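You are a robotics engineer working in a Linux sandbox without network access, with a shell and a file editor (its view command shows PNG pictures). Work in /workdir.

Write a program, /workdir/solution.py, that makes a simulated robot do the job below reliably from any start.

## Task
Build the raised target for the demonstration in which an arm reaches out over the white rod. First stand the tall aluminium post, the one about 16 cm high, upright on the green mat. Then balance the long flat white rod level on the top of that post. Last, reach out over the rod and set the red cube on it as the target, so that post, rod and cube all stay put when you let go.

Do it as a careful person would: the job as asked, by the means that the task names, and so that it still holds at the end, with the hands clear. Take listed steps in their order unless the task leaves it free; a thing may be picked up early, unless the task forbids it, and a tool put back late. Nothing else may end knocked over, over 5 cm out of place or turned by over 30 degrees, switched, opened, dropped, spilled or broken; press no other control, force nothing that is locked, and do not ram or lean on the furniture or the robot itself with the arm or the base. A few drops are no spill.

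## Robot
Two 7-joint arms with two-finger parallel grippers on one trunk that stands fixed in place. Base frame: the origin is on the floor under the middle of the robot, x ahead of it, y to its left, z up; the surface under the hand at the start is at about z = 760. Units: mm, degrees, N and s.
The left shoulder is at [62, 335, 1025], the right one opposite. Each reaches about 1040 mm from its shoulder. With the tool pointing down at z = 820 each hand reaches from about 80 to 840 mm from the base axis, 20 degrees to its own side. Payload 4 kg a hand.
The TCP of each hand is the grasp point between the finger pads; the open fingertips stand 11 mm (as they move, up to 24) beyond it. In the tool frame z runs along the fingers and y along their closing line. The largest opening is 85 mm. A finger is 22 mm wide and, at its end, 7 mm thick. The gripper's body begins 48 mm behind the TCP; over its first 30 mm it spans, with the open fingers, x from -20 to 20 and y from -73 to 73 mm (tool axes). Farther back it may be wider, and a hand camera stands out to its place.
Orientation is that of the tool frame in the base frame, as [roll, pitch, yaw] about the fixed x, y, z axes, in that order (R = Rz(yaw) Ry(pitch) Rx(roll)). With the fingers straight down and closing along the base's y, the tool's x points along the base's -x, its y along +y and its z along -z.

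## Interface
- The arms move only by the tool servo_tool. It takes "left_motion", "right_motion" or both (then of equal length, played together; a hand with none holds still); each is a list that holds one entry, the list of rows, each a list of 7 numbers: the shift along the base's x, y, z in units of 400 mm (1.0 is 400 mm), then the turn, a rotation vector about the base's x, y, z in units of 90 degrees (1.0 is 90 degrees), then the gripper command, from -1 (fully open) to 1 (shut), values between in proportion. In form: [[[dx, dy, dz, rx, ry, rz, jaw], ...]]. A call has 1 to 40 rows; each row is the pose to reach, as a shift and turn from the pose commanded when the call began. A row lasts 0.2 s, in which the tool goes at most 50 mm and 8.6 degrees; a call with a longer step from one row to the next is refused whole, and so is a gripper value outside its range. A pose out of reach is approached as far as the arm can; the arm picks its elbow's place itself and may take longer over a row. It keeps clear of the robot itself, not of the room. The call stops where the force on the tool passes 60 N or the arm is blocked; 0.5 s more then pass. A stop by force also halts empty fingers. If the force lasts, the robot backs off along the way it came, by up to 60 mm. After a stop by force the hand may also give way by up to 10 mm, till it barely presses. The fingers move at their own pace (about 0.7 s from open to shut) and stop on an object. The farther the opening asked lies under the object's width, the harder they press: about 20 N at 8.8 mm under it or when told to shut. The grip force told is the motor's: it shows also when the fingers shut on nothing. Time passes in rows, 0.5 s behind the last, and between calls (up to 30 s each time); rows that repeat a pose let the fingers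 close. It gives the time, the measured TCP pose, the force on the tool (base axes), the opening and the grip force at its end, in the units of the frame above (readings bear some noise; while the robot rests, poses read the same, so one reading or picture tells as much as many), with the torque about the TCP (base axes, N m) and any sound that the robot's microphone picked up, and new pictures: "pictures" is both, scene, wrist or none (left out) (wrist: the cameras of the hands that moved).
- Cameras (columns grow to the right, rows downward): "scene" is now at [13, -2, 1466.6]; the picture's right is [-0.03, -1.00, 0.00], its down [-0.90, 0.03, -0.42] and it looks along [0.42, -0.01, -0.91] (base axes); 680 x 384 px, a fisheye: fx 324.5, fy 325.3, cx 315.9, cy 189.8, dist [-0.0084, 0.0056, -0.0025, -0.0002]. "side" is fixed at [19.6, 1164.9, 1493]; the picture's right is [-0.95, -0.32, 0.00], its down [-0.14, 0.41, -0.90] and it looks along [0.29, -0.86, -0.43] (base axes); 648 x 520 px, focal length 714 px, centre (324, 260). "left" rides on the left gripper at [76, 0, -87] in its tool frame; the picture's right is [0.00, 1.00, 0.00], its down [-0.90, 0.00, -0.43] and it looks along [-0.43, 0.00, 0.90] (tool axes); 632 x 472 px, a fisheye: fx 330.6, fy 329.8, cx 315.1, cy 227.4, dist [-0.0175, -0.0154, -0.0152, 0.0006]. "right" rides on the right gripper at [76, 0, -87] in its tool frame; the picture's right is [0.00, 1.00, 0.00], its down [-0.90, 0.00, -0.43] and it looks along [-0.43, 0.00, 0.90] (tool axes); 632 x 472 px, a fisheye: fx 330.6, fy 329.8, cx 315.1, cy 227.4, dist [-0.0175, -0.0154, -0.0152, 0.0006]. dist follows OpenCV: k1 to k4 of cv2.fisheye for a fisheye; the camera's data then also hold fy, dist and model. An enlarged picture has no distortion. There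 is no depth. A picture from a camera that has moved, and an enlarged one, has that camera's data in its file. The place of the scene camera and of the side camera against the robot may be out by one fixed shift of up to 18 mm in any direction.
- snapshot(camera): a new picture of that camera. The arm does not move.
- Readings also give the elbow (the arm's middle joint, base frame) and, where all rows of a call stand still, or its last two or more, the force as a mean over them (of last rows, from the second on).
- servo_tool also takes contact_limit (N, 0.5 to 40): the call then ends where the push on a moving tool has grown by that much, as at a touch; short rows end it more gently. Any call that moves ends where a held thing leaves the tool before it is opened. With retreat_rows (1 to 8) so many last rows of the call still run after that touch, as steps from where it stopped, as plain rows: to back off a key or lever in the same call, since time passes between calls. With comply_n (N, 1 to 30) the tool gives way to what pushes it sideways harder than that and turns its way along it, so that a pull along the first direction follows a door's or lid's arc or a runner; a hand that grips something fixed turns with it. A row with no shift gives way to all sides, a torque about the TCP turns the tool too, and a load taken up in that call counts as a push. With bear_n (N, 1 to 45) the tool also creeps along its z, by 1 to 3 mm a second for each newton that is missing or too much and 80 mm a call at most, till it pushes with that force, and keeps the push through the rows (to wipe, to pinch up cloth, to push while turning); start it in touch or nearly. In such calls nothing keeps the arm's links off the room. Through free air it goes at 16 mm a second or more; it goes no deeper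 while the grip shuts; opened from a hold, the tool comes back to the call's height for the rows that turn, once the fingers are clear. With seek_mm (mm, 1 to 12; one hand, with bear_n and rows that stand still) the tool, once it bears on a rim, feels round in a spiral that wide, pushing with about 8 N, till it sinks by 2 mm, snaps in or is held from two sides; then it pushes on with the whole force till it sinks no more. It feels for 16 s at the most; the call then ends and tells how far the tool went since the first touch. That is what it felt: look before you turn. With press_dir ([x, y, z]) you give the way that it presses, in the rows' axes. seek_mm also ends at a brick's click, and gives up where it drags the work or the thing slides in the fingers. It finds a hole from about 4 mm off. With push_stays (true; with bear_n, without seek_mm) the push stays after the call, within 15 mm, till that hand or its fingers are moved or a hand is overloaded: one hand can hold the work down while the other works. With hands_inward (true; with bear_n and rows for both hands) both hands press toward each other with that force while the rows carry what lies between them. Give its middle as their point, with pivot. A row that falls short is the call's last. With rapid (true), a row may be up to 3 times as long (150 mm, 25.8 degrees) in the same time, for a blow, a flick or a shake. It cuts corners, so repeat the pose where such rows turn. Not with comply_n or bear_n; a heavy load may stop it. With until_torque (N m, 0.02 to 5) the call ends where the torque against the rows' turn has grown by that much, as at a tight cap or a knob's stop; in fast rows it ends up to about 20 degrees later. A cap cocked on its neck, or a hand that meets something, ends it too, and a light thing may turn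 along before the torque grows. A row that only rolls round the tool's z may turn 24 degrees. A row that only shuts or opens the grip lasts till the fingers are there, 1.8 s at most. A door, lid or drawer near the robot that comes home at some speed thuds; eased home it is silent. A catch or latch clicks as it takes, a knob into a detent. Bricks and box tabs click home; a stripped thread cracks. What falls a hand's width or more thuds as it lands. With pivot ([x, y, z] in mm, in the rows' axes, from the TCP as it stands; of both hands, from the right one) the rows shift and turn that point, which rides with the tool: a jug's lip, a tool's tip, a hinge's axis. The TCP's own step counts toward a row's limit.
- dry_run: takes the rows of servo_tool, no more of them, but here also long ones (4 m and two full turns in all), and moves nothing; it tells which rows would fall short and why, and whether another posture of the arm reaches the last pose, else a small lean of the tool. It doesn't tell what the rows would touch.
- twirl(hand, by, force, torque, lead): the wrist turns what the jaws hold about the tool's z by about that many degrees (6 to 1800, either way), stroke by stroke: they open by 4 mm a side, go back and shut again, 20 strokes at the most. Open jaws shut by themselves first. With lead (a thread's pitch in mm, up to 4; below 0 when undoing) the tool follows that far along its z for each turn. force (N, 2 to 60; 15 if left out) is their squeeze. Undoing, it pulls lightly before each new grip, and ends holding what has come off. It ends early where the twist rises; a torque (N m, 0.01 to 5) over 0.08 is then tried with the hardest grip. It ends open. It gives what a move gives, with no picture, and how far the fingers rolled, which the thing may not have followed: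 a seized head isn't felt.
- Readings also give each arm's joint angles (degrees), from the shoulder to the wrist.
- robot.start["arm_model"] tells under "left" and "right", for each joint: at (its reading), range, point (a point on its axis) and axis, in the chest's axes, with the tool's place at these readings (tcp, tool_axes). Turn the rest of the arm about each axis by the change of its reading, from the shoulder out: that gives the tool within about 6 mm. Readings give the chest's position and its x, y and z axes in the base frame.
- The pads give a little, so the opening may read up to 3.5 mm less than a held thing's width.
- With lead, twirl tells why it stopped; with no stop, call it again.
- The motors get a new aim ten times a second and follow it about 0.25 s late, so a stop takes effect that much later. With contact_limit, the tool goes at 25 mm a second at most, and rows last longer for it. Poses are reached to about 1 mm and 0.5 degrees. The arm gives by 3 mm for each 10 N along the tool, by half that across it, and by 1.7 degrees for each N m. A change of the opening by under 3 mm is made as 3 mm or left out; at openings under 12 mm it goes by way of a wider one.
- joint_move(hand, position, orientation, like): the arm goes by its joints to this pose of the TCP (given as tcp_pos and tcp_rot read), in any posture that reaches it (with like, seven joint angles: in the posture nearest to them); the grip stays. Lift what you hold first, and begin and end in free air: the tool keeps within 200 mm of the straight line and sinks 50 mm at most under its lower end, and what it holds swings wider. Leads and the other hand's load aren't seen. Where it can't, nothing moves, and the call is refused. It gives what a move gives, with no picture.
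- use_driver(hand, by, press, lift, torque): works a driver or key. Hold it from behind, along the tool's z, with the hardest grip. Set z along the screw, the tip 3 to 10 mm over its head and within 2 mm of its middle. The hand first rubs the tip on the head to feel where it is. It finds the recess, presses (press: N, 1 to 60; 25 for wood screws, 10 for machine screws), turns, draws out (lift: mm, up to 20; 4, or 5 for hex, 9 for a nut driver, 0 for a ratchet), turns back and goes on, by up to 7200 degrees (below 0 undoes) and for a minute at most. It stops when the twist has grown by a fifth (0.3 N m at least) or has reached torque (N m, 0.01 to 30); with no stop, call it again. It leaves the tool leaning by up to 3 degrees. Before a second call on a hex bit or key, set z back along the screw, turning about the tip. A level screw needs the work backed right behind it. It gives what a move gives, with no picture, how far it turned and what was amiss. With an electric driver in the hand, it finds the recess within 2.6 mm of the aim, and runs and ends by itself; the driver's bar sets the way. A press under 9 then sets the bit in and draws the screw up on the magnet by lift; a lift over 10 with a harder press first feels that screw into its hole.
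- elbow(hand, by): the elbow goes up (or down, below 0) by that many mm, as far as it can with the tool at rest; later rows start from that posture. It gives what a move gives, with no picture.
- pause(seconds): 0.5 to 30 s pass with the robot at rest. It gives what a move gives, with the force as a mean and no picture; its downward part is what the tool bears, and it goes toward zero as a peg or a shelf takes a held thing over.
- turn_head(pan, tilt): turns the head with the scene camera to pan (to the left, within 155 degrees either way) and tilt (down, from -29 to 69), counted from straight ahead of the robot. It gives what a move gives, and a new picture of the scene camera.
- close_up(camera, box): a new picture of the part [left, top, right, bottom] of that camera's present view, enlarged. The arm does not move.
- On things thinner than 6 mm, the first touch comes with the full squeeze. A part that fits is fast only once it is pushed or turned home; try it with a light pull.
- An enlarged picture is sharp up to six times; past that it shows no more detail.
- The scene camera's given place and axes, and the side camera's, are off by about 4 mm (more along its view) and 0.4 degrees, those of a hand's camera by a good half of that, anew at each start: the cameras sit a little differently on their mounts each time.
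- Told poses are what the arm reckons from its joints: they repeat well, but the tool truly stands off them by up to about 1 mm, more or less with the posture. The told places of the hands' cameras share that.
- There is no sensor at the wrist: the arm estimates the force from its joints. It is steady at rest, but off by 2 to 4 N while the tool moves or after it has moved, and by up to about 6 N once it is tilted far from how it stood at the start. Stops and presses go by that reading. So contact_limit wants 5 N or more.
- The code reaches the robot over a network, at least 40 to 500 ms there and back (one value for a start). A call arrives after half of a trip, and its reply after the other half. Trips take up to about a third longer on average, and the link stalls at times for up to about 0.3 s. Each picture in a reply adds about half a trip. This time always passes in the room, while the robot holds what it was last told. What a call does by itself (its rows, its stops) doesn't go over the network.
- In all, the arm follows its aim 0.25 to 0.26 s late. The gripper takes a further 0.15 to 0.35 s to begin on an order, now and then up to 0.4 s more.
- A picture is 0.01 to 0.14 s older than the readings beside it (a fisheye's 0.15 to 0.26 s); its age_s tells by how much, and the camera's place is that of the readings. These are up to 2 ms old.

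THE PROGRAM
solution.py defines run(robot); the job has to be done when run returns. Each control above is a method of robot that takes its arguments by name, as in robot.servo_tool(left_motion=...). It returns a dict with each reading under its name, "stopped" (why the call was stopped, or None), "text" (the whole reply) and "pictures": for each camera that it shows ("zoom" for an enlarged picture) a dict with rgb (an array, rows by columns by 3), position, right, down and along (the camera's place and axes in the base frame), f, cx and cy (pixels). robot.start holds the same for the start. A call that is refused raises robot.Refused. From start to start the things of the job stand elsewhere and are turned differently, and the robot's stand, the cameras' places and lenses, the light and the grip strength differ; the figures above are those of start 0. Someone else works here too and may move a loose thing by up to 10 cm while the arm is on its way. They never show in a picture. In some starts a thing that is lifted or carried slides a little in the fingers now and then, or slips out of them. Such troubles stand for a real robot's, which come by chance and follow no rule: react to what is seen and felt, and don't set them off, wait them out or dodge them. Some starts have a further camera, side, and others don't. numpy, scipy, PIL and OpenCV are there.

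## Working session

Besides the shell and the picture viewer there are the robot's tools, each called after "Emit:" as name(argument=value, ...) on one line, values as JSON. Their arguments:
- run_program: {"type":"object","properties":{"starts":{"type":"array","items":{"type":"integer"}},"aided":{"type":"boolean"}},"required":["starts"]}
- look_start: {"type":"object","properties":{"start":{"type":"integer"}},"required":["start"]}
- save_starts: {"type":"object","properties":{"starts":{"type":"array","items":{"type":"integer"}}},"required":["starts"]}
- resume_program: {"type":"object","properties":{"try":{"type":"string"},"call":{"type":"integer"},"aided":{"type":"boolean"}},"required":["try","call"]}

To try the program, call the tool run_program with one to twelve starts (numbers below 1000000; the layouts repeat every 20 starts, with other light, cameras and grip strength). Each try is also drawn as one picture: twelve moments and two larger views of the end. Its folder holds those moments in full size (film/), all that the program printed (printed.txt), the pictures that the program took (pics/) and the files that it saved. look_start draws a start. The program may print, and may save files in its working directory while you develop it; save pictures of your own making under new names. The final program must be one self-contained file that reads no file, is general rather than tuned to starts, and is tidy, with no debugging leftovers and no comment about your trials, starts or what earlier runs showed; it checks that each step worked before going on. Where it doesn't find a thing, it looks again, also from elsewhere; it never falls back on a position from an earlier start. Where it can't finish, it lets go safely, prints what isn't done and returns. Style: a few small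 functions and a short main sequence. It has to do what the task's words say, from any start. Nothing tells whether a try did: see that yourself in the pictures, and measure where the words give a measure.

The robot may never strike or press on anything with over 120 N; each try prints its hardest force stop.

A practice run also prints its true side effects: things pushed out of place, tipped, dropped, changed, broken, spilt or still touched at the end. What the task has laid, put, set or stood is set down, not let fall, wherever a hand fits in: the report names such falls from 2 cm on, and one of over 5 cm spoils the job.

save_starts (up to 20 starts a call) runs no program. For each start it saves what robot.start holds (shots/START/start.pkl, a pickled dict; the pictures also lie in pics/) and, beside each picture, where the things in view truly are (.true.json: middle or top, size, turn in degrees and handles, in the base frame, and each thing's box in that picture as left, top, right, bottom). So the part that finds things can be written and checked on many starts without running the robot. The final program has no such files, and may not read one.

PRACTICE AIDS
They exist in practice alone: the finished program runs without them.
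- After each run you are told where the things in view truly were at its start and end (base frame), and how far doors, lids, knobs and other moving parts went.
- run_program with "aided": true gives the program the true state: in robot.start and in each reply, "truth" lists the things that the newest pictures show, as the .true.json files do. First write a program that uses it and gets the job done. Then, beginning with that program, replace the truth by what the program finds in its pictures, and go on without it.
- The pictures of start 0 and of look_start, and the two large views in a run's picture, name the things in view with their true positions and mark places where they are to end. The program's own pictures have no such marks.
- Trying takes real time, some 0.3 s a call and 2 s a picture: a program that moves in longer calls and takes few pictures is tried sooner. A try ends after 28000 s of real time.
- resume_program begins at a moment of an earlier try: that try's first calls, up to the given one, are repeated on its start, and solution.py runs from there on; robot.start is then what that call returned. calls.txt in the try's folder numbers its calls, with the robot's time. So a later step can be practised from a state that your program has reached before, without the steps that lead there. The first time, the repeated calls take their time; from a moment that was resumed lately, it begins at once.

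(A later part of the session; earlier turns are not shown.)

Emit:
run_program(starts=[23,28,24,26,31,33], aided=true)

```text
start 23: the program ran to its end; ended at 384 s after 150 calls; force stops 0; side effects: none; picture: runs/023_start23/film.png
truly, at the start (base frame, mm): aluminium profile post middle [1000.0, -65.0, 840.0], turned -87.0 degrees; green grid mat middle [736.0, 160.0, 761.0], turned -90.0 degrees; white rod middle [311.0, 196.0, 764.0], turned -81.0 degrees; aluminium post top top [1000.0, -65.0, 920.0], turned -89.0 degrees; red cube middle [691.0, -180.0, 775.0], turned 126.0 degrees; esc key middle [507.0, -299.0, 793.0], slid to -0.0 (shut 0.0, open 3.0); grave key middle [487.0, -309.0, 791.0], slid to -0.0 (shut 0.0, open 3.0); tab key middle [472.0, -322.0, 790.0], slid to -0.0 (shut 0.0, open 3.0); media web key middle [535.0, -290.0, 793.0], slid to -0.0 (shut 0.0, open 1.0); caps key middle [456.0, -332.0, 788.0], slid to -0.0 (shut 0.0, open 3.0); one key middle [496.0, -326.0, 791.0], slid to -0.0 (shut 0.0, open 3.0); shift key middle [442.0, -345.0, 787.0], slid to -0.0 (shut 0.0, open 3.0); ctrl key middle [421.0, -347.0, 785.0], slid to -0.0 (shut 0.0, open 3.0); media mail key middle [543.0, -307.0, 793.0], slid to -0.0 (shut 0.0, open 1.0); letter q key middle [483.0, -343.0, 790.0], slid to -0.0 (shut 0.0, open 3.0); function one key middle [524.0, -333.0, 793.0], slid to -0.0 (shut 0.0, open 3.0)
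truly, at the end (base frame, mm): aluminium profile post middle [569.0, 247.0, 843.0], turned -60.0 degrees; green grid mat middle [736.0, 160.0, 761.0], turned -90.0 degrees; white rod middle [569.0, 245.0, 927.0], turned -90.0 degrees; aluminium post top top [569.0, 247.0, 923.0], turned -62.0 degrees; red cube middle [569.0, 247.0, 940.0], turned 90.0 degrees; right alt key middle [514.0, -532.0, 785.0], slid to -0.0 (shut 0.0, open 3.0); menu key middle [525.0, -553.0, 785.0], slid to -0.0 (shut 0.0, open 3.0); space key middle [479.0, -462.0, 785.0], slid to -0.0 (shut 0.0, open 3.0); right ctrl key middle [537.0, -577.0, 785.0], slid to -0.0 (shut 0.0, open 3.0); dot key middle [524.0, -509.0, 787.0], slid to -0.0 (shut 0.0, open 3.0); comma key middle [515.0, -492.0, 787.0], slid to -0.0 (shut 0.0, open 3.0); slash key middle [532.0, -526.0, 787.0], slid to -0.0 (shut 0.0, open 3.0); letter m key middle [507.0, -475.0, 787.0], slid to -0.0 (shut 0.0, open 3.0); right shift key middle [548.0, -557.0, 787.0], slid to -0.0 (shut 0.0, open 3.0); letter n key middle [498.0, -458.0, 787.0], slid to -0.0 (shut 0.0, open 3.0); left key middle [550.0, -603.0, 785.0], slid to -0.0 (shut 0.0, open 3.0)
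truly, parts that move: esc key slides from 0 (shut) to 3 (open) mm: -0 at the start, -0 to -0 on the way, -0 at the end; grave key slides from 0 (shut) to 3 (open) mm: -0 at the start, -0 to -0 on the way, -0 at the end; tab key slides from 0 (shut) to 3 (open) mm: -0 at the start, -0 to -0 on the way, -0 at the end; media web key slides from 0 (shut) to 1 (open) mm: -0 at the start, -0 to -0 on the way, -0 at the end; caps key slides from 0 (shut) to 3 (open) mm: -0 at the start, -0 to -0 on the way, -0 at the end; one key slides from 0 (shut) to 3 (open) mm: -0 at the start, -0 to -0 on the way, -0 at the end; shift key slides from 0 (shut) to 3 (open) mm: -0 at the start, -0 to -0 on the way, -0 at the end; ctrl key slides from 0 (shut) to 3 (open) mm: -0 at the start, -0 to -0 on the way, -0 at the end
Setback: stopped in row 18 (right hand): the held thing left the tool; the commanded pose is now the measured one
Post, rod and cube are in place.

start 28: the program ran to its end; ended at 305 s after 119 calls; force stops 0; side effects: none; picture: runs/023_start28/film.png
truly, at the start (base frame, mm): aluminium profile post middle [962.0, -81.0, 840.0], turned -48.0 degrees; green grid mat middle [736.0, 110.0, 761.0], turned -90.0 degrees; white rod middle [426.0, 86.0, 764.0], turned -86.0 degrees; aluminium post top top [962.0, -81.0, 920.0], turned -50.0 degrees; red cube middle [678.0, -90.0, 775.0], turned -25.0 degrees; esc key middle [507.0, -349.0, 793.0], slid to -0.0 (shut 0.0, open 3.0); media web key middle [535.0, -340.0, 793.0], slid to -0.0 (shut 0.0, open 1.0); grave key middle [487.0, -359.0, 791.0], slid to -0.0 (shut 0.0, open 3.0); tab key middle [472.0, -372.0, 790.0], slid to -0.0 (shut 0.0, open 3.0); media mail key middle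 [543.0, -357.0, 793.0], slid to -0.0 (shut 0.0, open 1.0); one key middle [496.0, -376.0, 791.0], slid to -0.0 (shut 0.0, open 3.0); caps key middle [456.0, -382.0, 788.0], slid to -0.0 (shut 0.0, open 3.0); function one key middle [524.0, -383.0, 793.0], slid to -0.0 (shut 0.0, open 3.0); media find key middle [552.0, -374.0, 793.0], slid to -0.0 (shut 0.0, open 1.0); letter q key middle [483.0, -393.0, 790.0], slid to -0.0 (shut 0.0, open 3.0); shift key middle [442.0, -395.0, 787.0], slid to -0.0 (shut 0.0, open 3.0)
truly, at the end (base frame, mm): aluminium profile post middle [581.0, 208.0, 843.0], turned -60.0 degrees; green grid mat middle [736.0, 110.0, 761.0], turned -90.0 degrees; white rod middle [581.0, 208.0, 927.0], turned -105.0 degrees; aluminium post top top [581.0, 208.0, 923.0], turned -62.0 degrees; red cube middle [580.0, 208.0, 940.0], turned -105.0 degrees; space key middle [479.0, -512.0, 785.0], slid to -0.0 (shut 0.0, open 3.0); right alt key middle [514.0, -582.0, 785.0], slid to -0.0 (shut 0.0, open 3.0); letter m key middle [507.0, -525.0, 787.0], slid to -0.0 (shut 0.0, open 3.0); letter n key middle [498.0, -508.0, 787.0], slid to -0.0 (shut 0.0, open 3.0); comma key middle [515.0, -542.0, 787.0], slid to -0.0 (shut 0.0, open 3.0); letter b key middle [490.0, -491.0, 787.0], slid to -0.0 (shut 0.0, open 3.0); dot key middle [524.0, -559.0, 787.0], slid to -0.0 (shut 0.0, open 3.0); letter v key middle [481.0, -474.0, 787.0], slid to -0.0 (shut 0.0, open 3.0); menu key middle [525.0, -603.0, 785.0], slid to -0.0 (shut 0.0, open 3.0); slash key middle [532.0, -576.0, 787.0], slid to -0.0 (shut 0.0, open 3.0); letter c key middle [473.0, -457.0, 787.0], slid to -0.0 (shut 0.0, open 3.0)
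truly, parts that move: esc key slides from 0 (shut) to 3 (open) mm: -0 at the start, -0 to -0 on the way, -0 at the end; media web key slides from 0 (shut) to 1 (open) mm: -0 at the start, -0 to -0 on the way, -0 at the end; grave key slides from 0 (shut) to 3 (open) mm: -0 at the start, -0 to -0 on the way, -0 at the end; tab key slides from 0 (shut) to 3 (open) mm: -0 at the start, -0 to -0 on the way, -0 at the end; media mail key slides from 0 (shut) to 1 (open) mm: -0 at the start, -0 to -0 on the way, -0 at the end; one key slides from 0 (shut) to 3 (open) mm: -0 at the start, -0 to -0 on the way, -0 at the end; caps key slides from 0 (shut) to 3 (open) mm: -0 at the start, -0 to -0 on the way, -0 at the end; function one key slides from 0 (shut) to 3 (open) mm: -0 at the start, -0 to -0 on the way, -0 at the end
Post, rod and cube are in place.

start 24: the program ran to its end; ended at 279 s after 109 calls; force stops 0; side effects: none; picture: runs/023_start24/film.png
truly, at the start (base frame, mm): aluminium profile post middle [666.0, -275.0, 840.0], turned -62.0 degrees; green grid mat middle [736.0, 60.0, 761.0], turned -90.0 degrees; white rod middle [439.0, -152.0, 764.0], turned -2.0 degrees; aluminium post top top [666.0, -275.0, 920.0], turned -64.0 degrees; red cube middle [579.0, -240.0, 775.0], turned -87.0 degrees; grey ball stand middle [698.0, 67.0, 794.0], turned -90.0 degrees; grave key middle [487.0, -409.0, 791.0], slid to -0.0 (shut 0.0, open 3.0); esc key middle [507.0, -399.0, 793.0], slid to -0.0 (shut 0.0, open 3.0); tab key middle [472.0, -422.0, 790.0], slid to -0.0 (shut 0.0, open 3.0); one key middle [496.0, -426.0, 791.0], slid to -0.0 (shut 0.0, open 3.0); caps key middle [456.0, -432.0, 788.0], slid to -0.0 (shut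 0.0, open 3.0); media web key middle [535.0, -390.0, 793.0], slid to -0.0 (shut 0.0, open 1.0); letter q key middle [483.0, -443.0, 790.0], slid to -0.0 (shut 0.0, open 3.0); two key middle [504.0, -443.0, 791.0], slid to -0.0 (shut 0.0, open 3.0); function one key middle [524.0, -433.0, 793.0], slid to -0.0 (shut 0.0, open 3.0); shift key middle [442.0, -445.0, 787.0], slid to -0.0 (shut 0.0, open 3.0)
truly, at the end (base frame, mm): aluminium profile post middle [573.0, 147.0, 843.0], turned -30.0 degrees; green grid mat middle [736.0, 60.0, 761.0], turned -90.0 degrees; white rod middle [576.0, 149.0, 927.0], turned -90.0 degrees; aluminium post top top [573.0, 147.0, 923.0], turned -32.0 degrees; red cube middle [576.0, 151.0, 940.0], turned 0.0 degrees; space key middle [479.0, -562.0, 785.0], slid to -0.0 (shut 0.0, open 3.0); alt key middle [444.0, -492.0, 785.0], slid to -0.0 (shut 0.0, open 3.0); letter v key middle [481.0, -524.0, 787.0], slid to -0.0 (shut 0.0, open 3.0); letter b key middle [490.0, -541.0, 787.0], slid to -0.0 (shut 0.0, open 3.0); letter c key middle [473.0, -507.0, 787.0], slid to -0.0 (shut 0.0, open 3.0); letter n key middle [498.0, -558.0, 787.0], slid to -0.0 (shut 0.0, open 3.0); letter x key middle [464.0, -490.0, 787.0], slid to -0.0 (shut 0.0, open 3.0); fn key middle [433.0, -471.0, 785.0], slid to -0.0 (shut 0.0, open 3.0); letter m key middle [507.0, -575.0, 787.0], slid to -0.0 (shut 0.0, open 3.0); letter z key middle [456.0, -473.0, 787.0], slid to -0.0 (shut 0.0, open 3.0); letter g key middle [502.0, -524.0, 788.0], slid to -0.0 (shut 0.0, open 3.0)
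truly, parts that move: grave key slides from 0 (shut) to 3 (open) mm: -0 at the start, -0 to -0 on the way, -0 at the end; esc key slides from 0 (shut) to 3 (open) mm: -0 at the start, -0 to -0 on the way, -0 at the end; tab key slides from 0 (shut) to 3 (open) mm: -0 at the start, -0 to -0 on the way, -0 at the end; one key slides from 0 (shut) to 3 (open) mm: -0 at the start, -0 to -0 on the way, -0 at the end; caps key slides from 0 (shut) to 3 (open) mm: -0 at the start, -0 to -0 on the way, -0 at the end; media web key slides from 0 (shut) to 1 (open) mm: -0 at the start, -0 to -0 on the way, -0 at the end; letter q key slides from 0 (shut) to 3 (open) mm: -0 at the start, -0 to -0 on the way, -0 at the end; two key slides from 0 (shut) to 3 (open) mm: -0 at the start, -0 to -0 on the way, -0 at the end
Setback: row 1 steps farther than a row can; nothing moved
Post, rod and cube are in place.

start 26: the program ran to its end; ended at 259 s after 110 calls; force stops 0; side effects: none; picture: runs/023_start26/film.png
truly, at the start (base frame, mm): aluminium profile post middle [947.0, -118.0, 840.0], turned 83.0 degrees; green grid mat middle [736.0, 110.0, 761.0], turned -90.0 degrees; white rod middle [473.0, -104.0, 764.0], turned -178.0 degrees; aluminium post top top [947.0, -118.0, 920.0], turned 81.0 degrees; red cube middle [489.0, -201.0, 775.0], turned 44.0 degrees; grave key middle [487.0, -359.0, 791.0], slid to -0.0 (shut 0.0, open 3.0); tab key middle [472.0, -372.0, 790.0], slid to -0.0 (shut 0.0, open 3.0); esc key middle [507.0, -349.0, 793.0], slid to -0.0 (shut 0.0, open 3.0); caps key middle [456.0, -382.0, 788.0], slid to -0.0 (shut 0.0, open 3.0); ctrl key middle [421.0, -397.0, 785.0], slid to -0.0 (shut 0.0, open 3.0);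 shift key middle [442.0, -395.0, 787.0], slid to -0.0 (shut 0.0, open 3.0); one key middle [496.0, -376.0, 791.0], slid to -0.0 (shut 0.0, open 3.0); media web key middle [535.0, -340.0, 793.0], slid to -0.0 (shut 0.0, open 1.0); letter q key middle [483.0, -393.0, 790.0], slid to -0.0 (shut 0.0, open 3.0); letter a key middle [468.0, -406.0, 788.0], slid to -0.0 (shut 0.0, open 3.0); fn key middle [433.0, -421.0, 785.0], slid to -0.0 (shut 0.0, open 3.0)
truly, at the end (base frame, mm): aluminium profile post middle [578.0, 204.0, 843.0], turned 120.0 degrees; green grid mat middle [736.0, 110.0, 761.0], turned -90.0 degrees; white rod middle [578.0, 203.0, 927.0], turned 90.0 degrees; aluminium post top top [578.0, 204.0, 923.0], turned 118.0 degrees; red cube middle [579.0, 203.0, 940.0], turned 0.0 degrees; space key middle [479.0, -512.0, 785.0], slid to -0.0 (shut 0.0, open 3.0); right alt key middle [514.0, -582.0, 785.0], slid to -0.0 (shut 0.0, open 3.0); letter m key middle [507.0, -525.0, 787.0], slid to -0.0 (shut 0.0, open 3.0); letter n key middle [498.0, -508.0, 787.0], slid to -0.0 (shut 0.0, open 3.0); comma key middle [515.0, -542.0, 787.0], slid to -0.0 (shut 0.0, open 3.0); letter b key middle [490.0, -491.0, 787.0], slid to -0.0 (shut 0.0, open 3.0); dot key middle [524.0, -559.0, 787.0], slid to -0.0 (shut 0.0, open 3.0); letter v key middle [481.0, -474.0, 787.0], slid to -0.0 (shut 0.0, open 3.0); menu key middle [525.0, -603.0, 785.0], slid to -0.0 (shut 0.0, open 3.0); slash key middle [532.0, -576.0, 787.0], slid to -0.0 (shut 0.0, open 3.0); letter j key middle [519.0, -508.0, 788.0], slid to -0.0 (shut 0.0, open 3.0)
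truly, parts that move: grave key slides from 0 (shut) to 3 (open) mm: -0 at the start, -0 to -0 on the way, -0 at the end; tab key slides from 0 (shut) to 3 (open) mm: -0 at the start, -0 to -0 on the way, -0 at the end; esc key slides from 0 (shut) to 3 (open) mm: -0 at the start, -0 to -0 on the way, -0 at the end; caps key slides from 0 (shut) to 3 (open) mm: -0 at the start, -0 to -0 on the way, -0 at the end; ctrl key slides from 0 (shut) to 3 (open) mm: -0 at the start, -0 to -0 on the way, -0 at the end; shift key slides from 0 (shut) to 3 (open) mm: -0 at the start, -0 to -0 on the way, -0 at the end; one key slides from 0 (shut) to 3 (open) mm: -0 at the start, -0 to -0 on the way, -0 at the end; media web key slides from 0 (shut) to 1 (open) mm: -0 at the start, -0 to -0 on the way, -0 at the end
Post, rod and cube are in place.

start 31: the program ran to its end; ended at 528 s after 232 calls; force stops 0; side effects: none; picture: runs/023_start31/film.png
truly, at the start (base frame, mm): aluminium profile post middle [607.0, -228.0, 840.0], turned 106.0 degrees; green grid mat middle [736.0, 60.0, 761.0], turned -90.0 degrees; white rod middle [420.0, -149.0, 764.0], turned 3.0 degrees; aluminium post top top [607.0, -228.0, 920.0], turned 104.0 degrees; red cube middle [690.0, -290.0, 775.0], turned 101.0 degrees; grave key middle [487.0, -409.0, 791.0], slid to -0.0 (shut 0.0, open 3.0); tab key middle [472.0, -422.0, 790.0], slid to -0.0 (shut 0.0, open 3.0); one key middle [496.0, -426.0, 791.0], slid to -0.0 (shut 0.0, open 3.0); esc key middle [507.0, -399.0, 793.0], slid to -0.0 (shut 0.0, open 3.0); letter q key middle [483.0, -443.0, 790.0], slid to -0.0 (shut 0.0, open 3.0); caps key middle [456.0, -432.0, 788.0], slid to -0.0 (shut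 0.0, open 3.0); two key middle [504.0, -443.0, 791.0], slid to -0.0 (shut 0.0, open 3.0); letter a key middle [468.0, -456.0, 788.0], slid to -0.0 (shut 0.0, open 3.0); function one key middle [524.0, -433.0, 793.0], slid to -0.0 (shut 0.0, open 3.0); letter w key middle [492.0, -460.0, 790.0], slid to -0.0 (shut 0.0, open 3.0); shift key middle [442.0, -445.0, 787.0], slid to -0.0 (shut 0.0, open 3.0)
truly, at the end (base frame, mm): aluminium profile post middle [587.0, 140.0, 843.0], turned 15.0 degrees; green grid mat middle [736.0, 60.0, 761.0], turned -90.0 degrees; white rod middle [587.0, 138.0, 927.0], turned -90.0 degrees; aluminium post top top [587.0, 140.0, 923.0], turned 13.0 degrees; red cube middle [587.0, 136.0, 940.0], turned 90.0 degrees; space key middle [479.0, -562.0, 785.0], slid to -0.0 (shut 0.0, open 3.0); alt key middle [444.0, -492.0, 785.0], slid to -0.0 (shut 0.0, open 3.0); letter v key middle [481.0, -524.0, 787.0], slid to -0.0 (shut 0.0, open 3.0); letter b key middle [490.0, -541.0, 787.0], slid to -0.0 (shut 0.0, open 3.0); letter c key middle [473.0, -507.0, 787.0], slid to -0.0 (shut 0.0, open 3.0); letter n key middle [498.0, -558.0, 787.0], slid to -0.0 (shut 0.0, open 3.0); letter x key middle [464.0, -490.0, 787.0], slid to -0.0 (shut 0.0, open 3.0); fn key middle [433.0, -471.0, 785.0], slid to -0.0 (shut 0.0, open 3.0); letter m key middle [507.0, -575.0, 787.0], slid to -0.0 (shut 0.0, open 3.0); letter z key middle [456.0, -473.0, 787.0], slid to -0.0 (shut 0.0, open 3.0); letter g key middle [502.0, -524.0, 788.0], slid to -0.0 (shut 0.0, open 3.0)
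truly, parts that move: grave key slides from 0 (shut) to 3 (open) mm: -0 at the start, -0 to -0 on the way, -0 at the end; tab key slides from 0 (shut) to 3 (open) mm: -0 at the start, -0 to -0 on the way, -0 at the end; one key slides from 0 (shut) to 3 (open) mm: -0 at the start, -0 to -0 on the way, -0 at the end; esc key slides from 0 (shut) to 3 (open) mm: -0 at the start, -0 to -0 on the way, -0 at the end; letter q key slides from 0 (shut) to 3 (open) mm: -0 at the start, -0 to -0 on the way, -0 at the end; caps key slides from 0 (shut) to 3 (open) mm: -0 at the start, -0 to -0 on the way, -0 at the end; two key slides from 0 (shut) to 3 (open) mm: -0 at the start, -0 to -0 on the way, -0 at the end; letter a key slides from 0 (shut) to 3 (open) mm: -0 at the start, -0 to -0 on the way, -0 at the end
Setback: row 1 steps farther than a row can; nothing moved
Setback: stopped in row 5 (left hand): the held thing left the tool; the commanded pose is now the measured one
Setback: stopped in row 7 (right hand): the held thing left the tool; the commanded pose is now the measured one
Setback: stopped in row 5 (left hand): the held thing left the tool; the commanded pose is now the measured one
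Post, rod and cube are in place.

start 33: the program ran to its end; ended at 279 s after 121 calls; force stops 0; side effects: none; picture: runs/023_start33/film.png
truly, at the start (base frame, mm): aluminium profile post middle [902.0, -140.0, 840.0], turned -126.0 degrees; green grid mat middle [736.0, 160.0, 761.0], turned -90.0 degrees; white rod middle [432.0, -159.0, 764.0], turned -180.0 degrees; aluminium post top top [902.0, -140.0, 920.0], turned -128.0 degrees; red cube middle [725.0, -182.0, 775.0], turned 16.0 degrees; grave key middle [487.0, -309.0, 791.0], slid to -0.0 (shut 0.0, open 3.0); esc key middle [507.0, -299.0, 793.0], slid to -0.0 (shut 0.0, open 3.0); tab key middle [472.0, -322.0, 790.0], slid to -0.0 (shut 0.0, open 3.0); caps key middle [456.0, -332.0, 788.0], slid to -0.0 (shut 0.0, open 3.0); media web key middle [535.0, -290.0, 793.0], slid to -0.0 (shut 0.0, open 1.0); one key middle [496.0, -326.0, 791.0], slid to -0.0 (shut 0.0, open 3.0); shift key middle [442.0, -345.0, 787.0], slid to -0.0 (shut 0.0, open 3.0); ctrl key middle [422.0, -347.0, 785.0], slid to -0.0 (shut 0.0, open 3.0); letter q key middle [483.0, -343.0, 790.0], slid to -0.0 (shut 0.0, open 3.0); media mail key middle [544.0, -307.0, 793.0], slid to -0.0 (shut 0.0, open 1.0); two key middle [504.0, -343.0, 791.0], slid to -0.0 (shut 0.0, open 3.0)
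truly, at the end (base frame, mm): aluminium profile post middle [569.0, 255.0, 843.0], turned -59.0 degrees; green grid mat middle [736.0, 160.0, 761.0], turned -90.0 degrees; white rod middle [570.0, 255.0, 927.0], turned -90.0 degrees; aluminium post top top [569.0, 255.0, 923.0], turned -61.0 degrees; red cube middle [569.0, 252.0, 940.0], turned 180.0 degrees; right alt key middle [514.0, -532.0, 785.0], slid to -0.0 (shut 0.0, open 3.0); menu key middle [525.0, -553.0, 785.0], slid to -0.0 (shut 0.0, open 3.0); space key middle [479.0, -462.0, 785.0], slid to -0.0 (shut 0.0, open 3.0); right ctrl key middle [537.0, -576.0, 785.0], slid to -0.0 (shut 0.0, open 3.0); dot key middle [524.0, -509.0, 787.0], slid to -0.0 (shut 0.0, open 3.0); comma key middle [515.0, -492.0, 787.0], slid to -0.0 (shut 0.0, open 3.0); slash key middle [532.0, -525.0, 787.0], slid to -0.0 (shut 0.0, open 3.0); letter m key middle [507.0, -475.0, 787.0], slid to -0.0 (shut 0.0, open 3.0); right shift key middle [548.0, -557.0, 787.0], slid to -0.0 (shut 0.0, open 3.0); letter n key middle [498.0, -458.0, 787.0], slid to -0.0 (shut 0.0, open 3.0); left key middle [550.0, -603.0, 785.0], slid to -0.0 (shut 0.0, open 3.0)
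truly, parts that move: grave key slides from 0 (shut) to 3 (open) mm: -0 at the start, -0 to -0 on the way, -0 at the end; esc key slides from 0 (shut) to 3 (open) mm: -0 at the start, -0 to -0 on the way, -0 at the end; tab key slides from 0 (shut) to 3 (open) mm: -0 at the start, -0 to -0 on the way, -0 at the end; caps key slides from 0 (shut) to 3 (open) mm: -0 at the start, -0 to -0 on the way, -0 at the end; media web key slides from 0 (shut) to 1 (open) mm: -0 at the start, -0 to -0 on the way, -0 at the end; one key slides from 0 (shut) to 3 (open) mm: -0 at the start, -0 to -0 on the way, -0 at the end; shift key slides from 0 (shut) to 3 (open) mm: -0 at the start, -0 to -0 on the way, -0 at the end; ctrl key slides from 0 (shut) to 3 (open) mm: -0 at the start, -0 to -0 on the way, -0 at the end
Post, rod and cube are in place.
```

```bash
cd /workdir && for s in 24 31; do grep -n -B7 -m1 "steps farther" runs/023_start$s/log.txt | grep -v "fit survey" | sed -E 's/ +/ /g' | cut -c1-190; done; python dev/summ.py runs/023_start* | grep -vE "CENTRED" | sed -E 's/stopped in row [0-9]+ \((left|right) hand\): the held thing left the tool[^|]*/slip /' | cut -c1-210
```

```text
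1- TRUTH post [ 666. -275. 840. -62. 0.]
2- TRUTH rod [ 439. -152. 764. -2. 0.]
3- TRUTH cube [ 579. -240. 775. -87. 0.]
4-#1 4.2 survey>park servo_tool right [ 420.5 -464. 1100.1] [-180. 0. 104.] w 85.2 F [ 1. 2. -1.] e 1269 q [ 27 54 122 87 -50 118 -175] 
5:PRINT Setback: row 1 steps farther than a row can; nothing moved
1- TRUTH post [ 607. -228. 840. 106. 0.]
2- TRUTH rod [ 420. -149. 764. 3. 0.]
3- TRUTH cube [ 690. -290. 775. 101. 0.]
4-#1 1.4 survey>park servo_tool right [ 461.7 -423.6 1080.1] [ 180. 0. -180.] w 85.1 F [0. 0. 0.] e 1422 q [ 27 19 57 86 -16 84 -150] 
5-#2 5.7 survey>park servo_tool right [ 424.4 -494.4 1079.2] [-180. 0. 99.] w 85.1 F [-1. -0. 1.] e 1248 q [ 21 57 122 88 -54 118 -175] 
6:PRINT Setback: row 1 steps farther than a row can; nothing moved
== runs/023_start23
   PLAN post right 70 0 [986 -69 840 2 0 ] [570 246 843 30 0]
   PLAN post right 70 0 [1000 -66 840 3 0 ] [570 246 843 30 0]
   ! slip | #33 105.7 servo_tool right [ 680.8 -102.7 974.7] [-180. -71. | post[723, -104, 840, -78, 0] rod[311, 196, 764, -81, 0] cube[691, -180, 775, 126, 0]
   PLAN post right 40 0 [ 709 -106 840 10 0 ] [570 246 843 30 0]
   PLAN post right 40 0 [ 724 -104 840 11 0 ] [570 246 843 30 0]
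   PLAN rod left 0 0 [299 196 764 98 0 ] [570 246 927 89 0 ]
   PLAN rod left 0 0 [313 198 764 98 0 ] [570 246 927 89 0 ]
   PLAN cube left 30 6 [ 677 -181 775 -54 0 ] [569 247 940 -90 0 ]
   PLAN cube left 30 6 [ 691 -181 775 -54 0 ] [569 247 940 -90 0 ]
   scores appr:post 71-78 take:post 76-76 take:post i 44-85 put:post i 68-68 surv:post's 76-76 appr:rod 76-85 appr:rod's  88-89 take:rod's  82-84 put:post 67-67 surv:rod 81-81 appr:cube 69-77 take:cube 83-84 su
   end: post z/tilt [843.   0.] rod-post [ 2. -1.] [927.   0.] cube-rod [-2.  0.] [940.   0.]
== runs/023_start24
   ! row 1 steps farther than a row can; nothing moved | #1 4.2 survey>park servo_tool right [ 420.5 -464. 1100.1] [- | post[666, -275, 840, -62, 0] rod[439, -152, 764, -2, 0] cube[579, -240, 775, -87, 0]
   PLAN post left 40 0 [ 664 -268 840 -61 0 ] [574 150 843 -30 0]
   PLAN rod left 0 0 [ 436 -144 764 -2 0 ] [573 150 927 -89 0 ]
   PLAN cube right 30 6 [ 577 -234 775 2 0 ] [576 150 940 90 0 ]
   scores appr:post 71-74 take:post 77-77 take:post i 85-85 put:post i 85-85 surv:post's 73-73 appr:rod 83-83 appr:rod's  89-93 take:rod's  82-83 put:post 65-65 surv:rod 80-80 appr:cube 75-77 take:cube 83-84 su
   end: post z/tilt [843.   1.] rod-post [-2.  4.] [927.   0.] cube-rod [-1.  0.] [940.   0.]
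== runs/023_start26
   PLAN post right 85 0 [ 949 -110 840 -7 0 ] [578 206 843 30 0]
   PLAN rod left 0 0 [472 -93 764 2 -0 ] [578 205 927 -90 0 ]
   PLAN cube left 15 3 [ 487 -191 775 -45 0 ] [578 200 940 -90 0 ]
   scores appr:post 76-79 take:post 68-68 take:post i 41-41 put:post i 39-39 surv:post's 67-67 appr:rod 79-79 appr:rod's  84-87 take:rod's  79-80 put:post 70-70 surv:rod 80-80 appr:cube 81-85 take:cube 72-79 su
   end: post z/tilt [843.   0.] rod-post [-2.  1.] [927.   0.] cube-rod [ 0. -1.] [940.   0.]
== runs/023_start28
   PLAN post right 70 0 [972 -72 840 42 0 ] [586 210 843 30 0]
   PLAN post right 70 0 [963 -80 840 42 0 ] [586 210 843 30 0]
   PLAN rod left 0 0 [429 94 764 -86 0 ] [ 586 210 927 -105 0 ]
   PLAN cube left 15 3 [685 -82 775 -25 0 ] [ 581 210 940 -105 0 ]
   PLAN cube left 15 3 [676 -90 775 -25 0 ] [ 581 210 940 -105 0 ]
   scores appr:post 75-76 take:post 76-76 take:post i 43-43 put:post i 46-46 surv:post's 67-67 appr:rod 75-82 appr:rod's  84-87 take:rod's  80-81 put:post 70-70 surv:rod 80-80 appr:cube 76-83 take:cube 70-76 su
   end: post z/tilt [843.   0.] rod-post [ 0.3 -1. ] [927.   0.] cube-rod [0.7 1.2] [940.   0.]
== runs/023_start31
   ! row 1 steps farther than a row can; nothing moved | #2 5.7 survey>park servo_tool right [ 424.4 -494.4 1079.2] [ | post[607, -228, 840, 106, 0] rod[420, -149, 764, 3, 0] cube[690, -290, 775, 101, 0]
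   PLAN post left 40 0 [ 621 -233 840 -74 0 ] [594 138 843 -30 0]
   PLAN post left 40 0 [ 605 -228 840 -74 0 ] [594 138 843 -30 0]
   ! slip | #35 101.7 servo_tool left [ 606.1 -226.2 982.4] [180. -40. - | post[568, -150, 795, -86, 98] rod[406, -145, 764, 3, 0] cube[690, -290, 775, 101, 0]
   PLAN post right 70 15 [ 574 -147 780 94 90 ] [594 138 843 75 0]
   PLAN post right 70 15 [ 555 -147 780 94 90 ] [594 138 843 75 0]
   ! slip | #68 184.8 servo_tool right [552.6 -93.5 913. ] [-180. 20. 95 | post[544, -118, 788, -90, 90] rod[400, -142, 764, 4, 0] cube[690, -290, 775, 101, 0]
   PLAN post right 70 0 [ 564 -124 780 88 90 ] [594 138 843 0 0]
   PLAN post right 70 0 [ 545 -125 780 88 90 ] [594 138 843 15 0]
   PLAN rod left 0 0 [ 413 -144 764 3 -0 ] [594 138 927 -90 0 ]
   PLAN rod left 0 0 [ 401 -144 764 3 0 ] [594 138 927 -90 0 ]
   ! slip | #140 343.6 servo_tool left [ 401.4 -140.2 844.3] [180. 0. 4. | post[588, 140, 844, 15, 1] rod[399, -142, 764, 4, 0] cube[690, -290, 775, 101, 0]
   PLAN rod left 0 0 [ 413 -144 764 3 0 ] [594 138 927 -90 0 ]
   PLAN cube left 45 8 [ 703 -295 775 -80 0 ] [586 137 940 -90 0 ]
   PLAN cube left 45 8 [ 688 -290 775 -78 0 ] [586 137 940 -90 0 ]
   scores appr:post 48-76 take:post 50-78 take:post i 42-83 put:post i 52-52 surv:post's 74-76 appr:rod 78-83 appr:rod's  90-97 take:rod's  76-78 put:post 70-70 surv:rod 79-79 appr:cube 77-79 take:cube 71-79 su
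   end: post z/tilt [844.   1.] rod-post [ 1. -1.] [927.   0.] cube-rod [ 3. -0.] [940.   1.]
== runs/023_start33
   PLAN post left 55 0 [ 887 -125 840 -36 0 ] [570 254 843 -60 0]
   PLAN post left 70 0 [ 898 -139 840 -36 0 ] [570 254 843 30 0]
   PLAN rod left 0 0 [ 424 -144 764 0 -0 ] [570 253 927 90 0 ]
   PLAN rod left 0 0 [ 427 -159 764 0 -0 ] [570 253 927 90 0 ]
   PLAN cube left 45 8 [ 713 -167 775 -75 0 ] [569 251 940 89 0 ]
   PLAN cube left 45 8 [ 722 -179 775 -74 0 ] [569 251 940 89 0 ]
   scores appr:post 75-78 take:post 78-78 take:post i 45-45 put:post i 46-46 surv:post's 71-71 appr:rod 80-83 appr:rod's  88-98 take:rod's  78-82 put:post 66-66 surv:rod 81-81 appr:cube 75-80 take:cube 73-84 su
   end: post z/tilt [843.   0.] rod-post [0. 1.] [927.   0.] cube-rod [ 4. -1.] [940.   0.]
```

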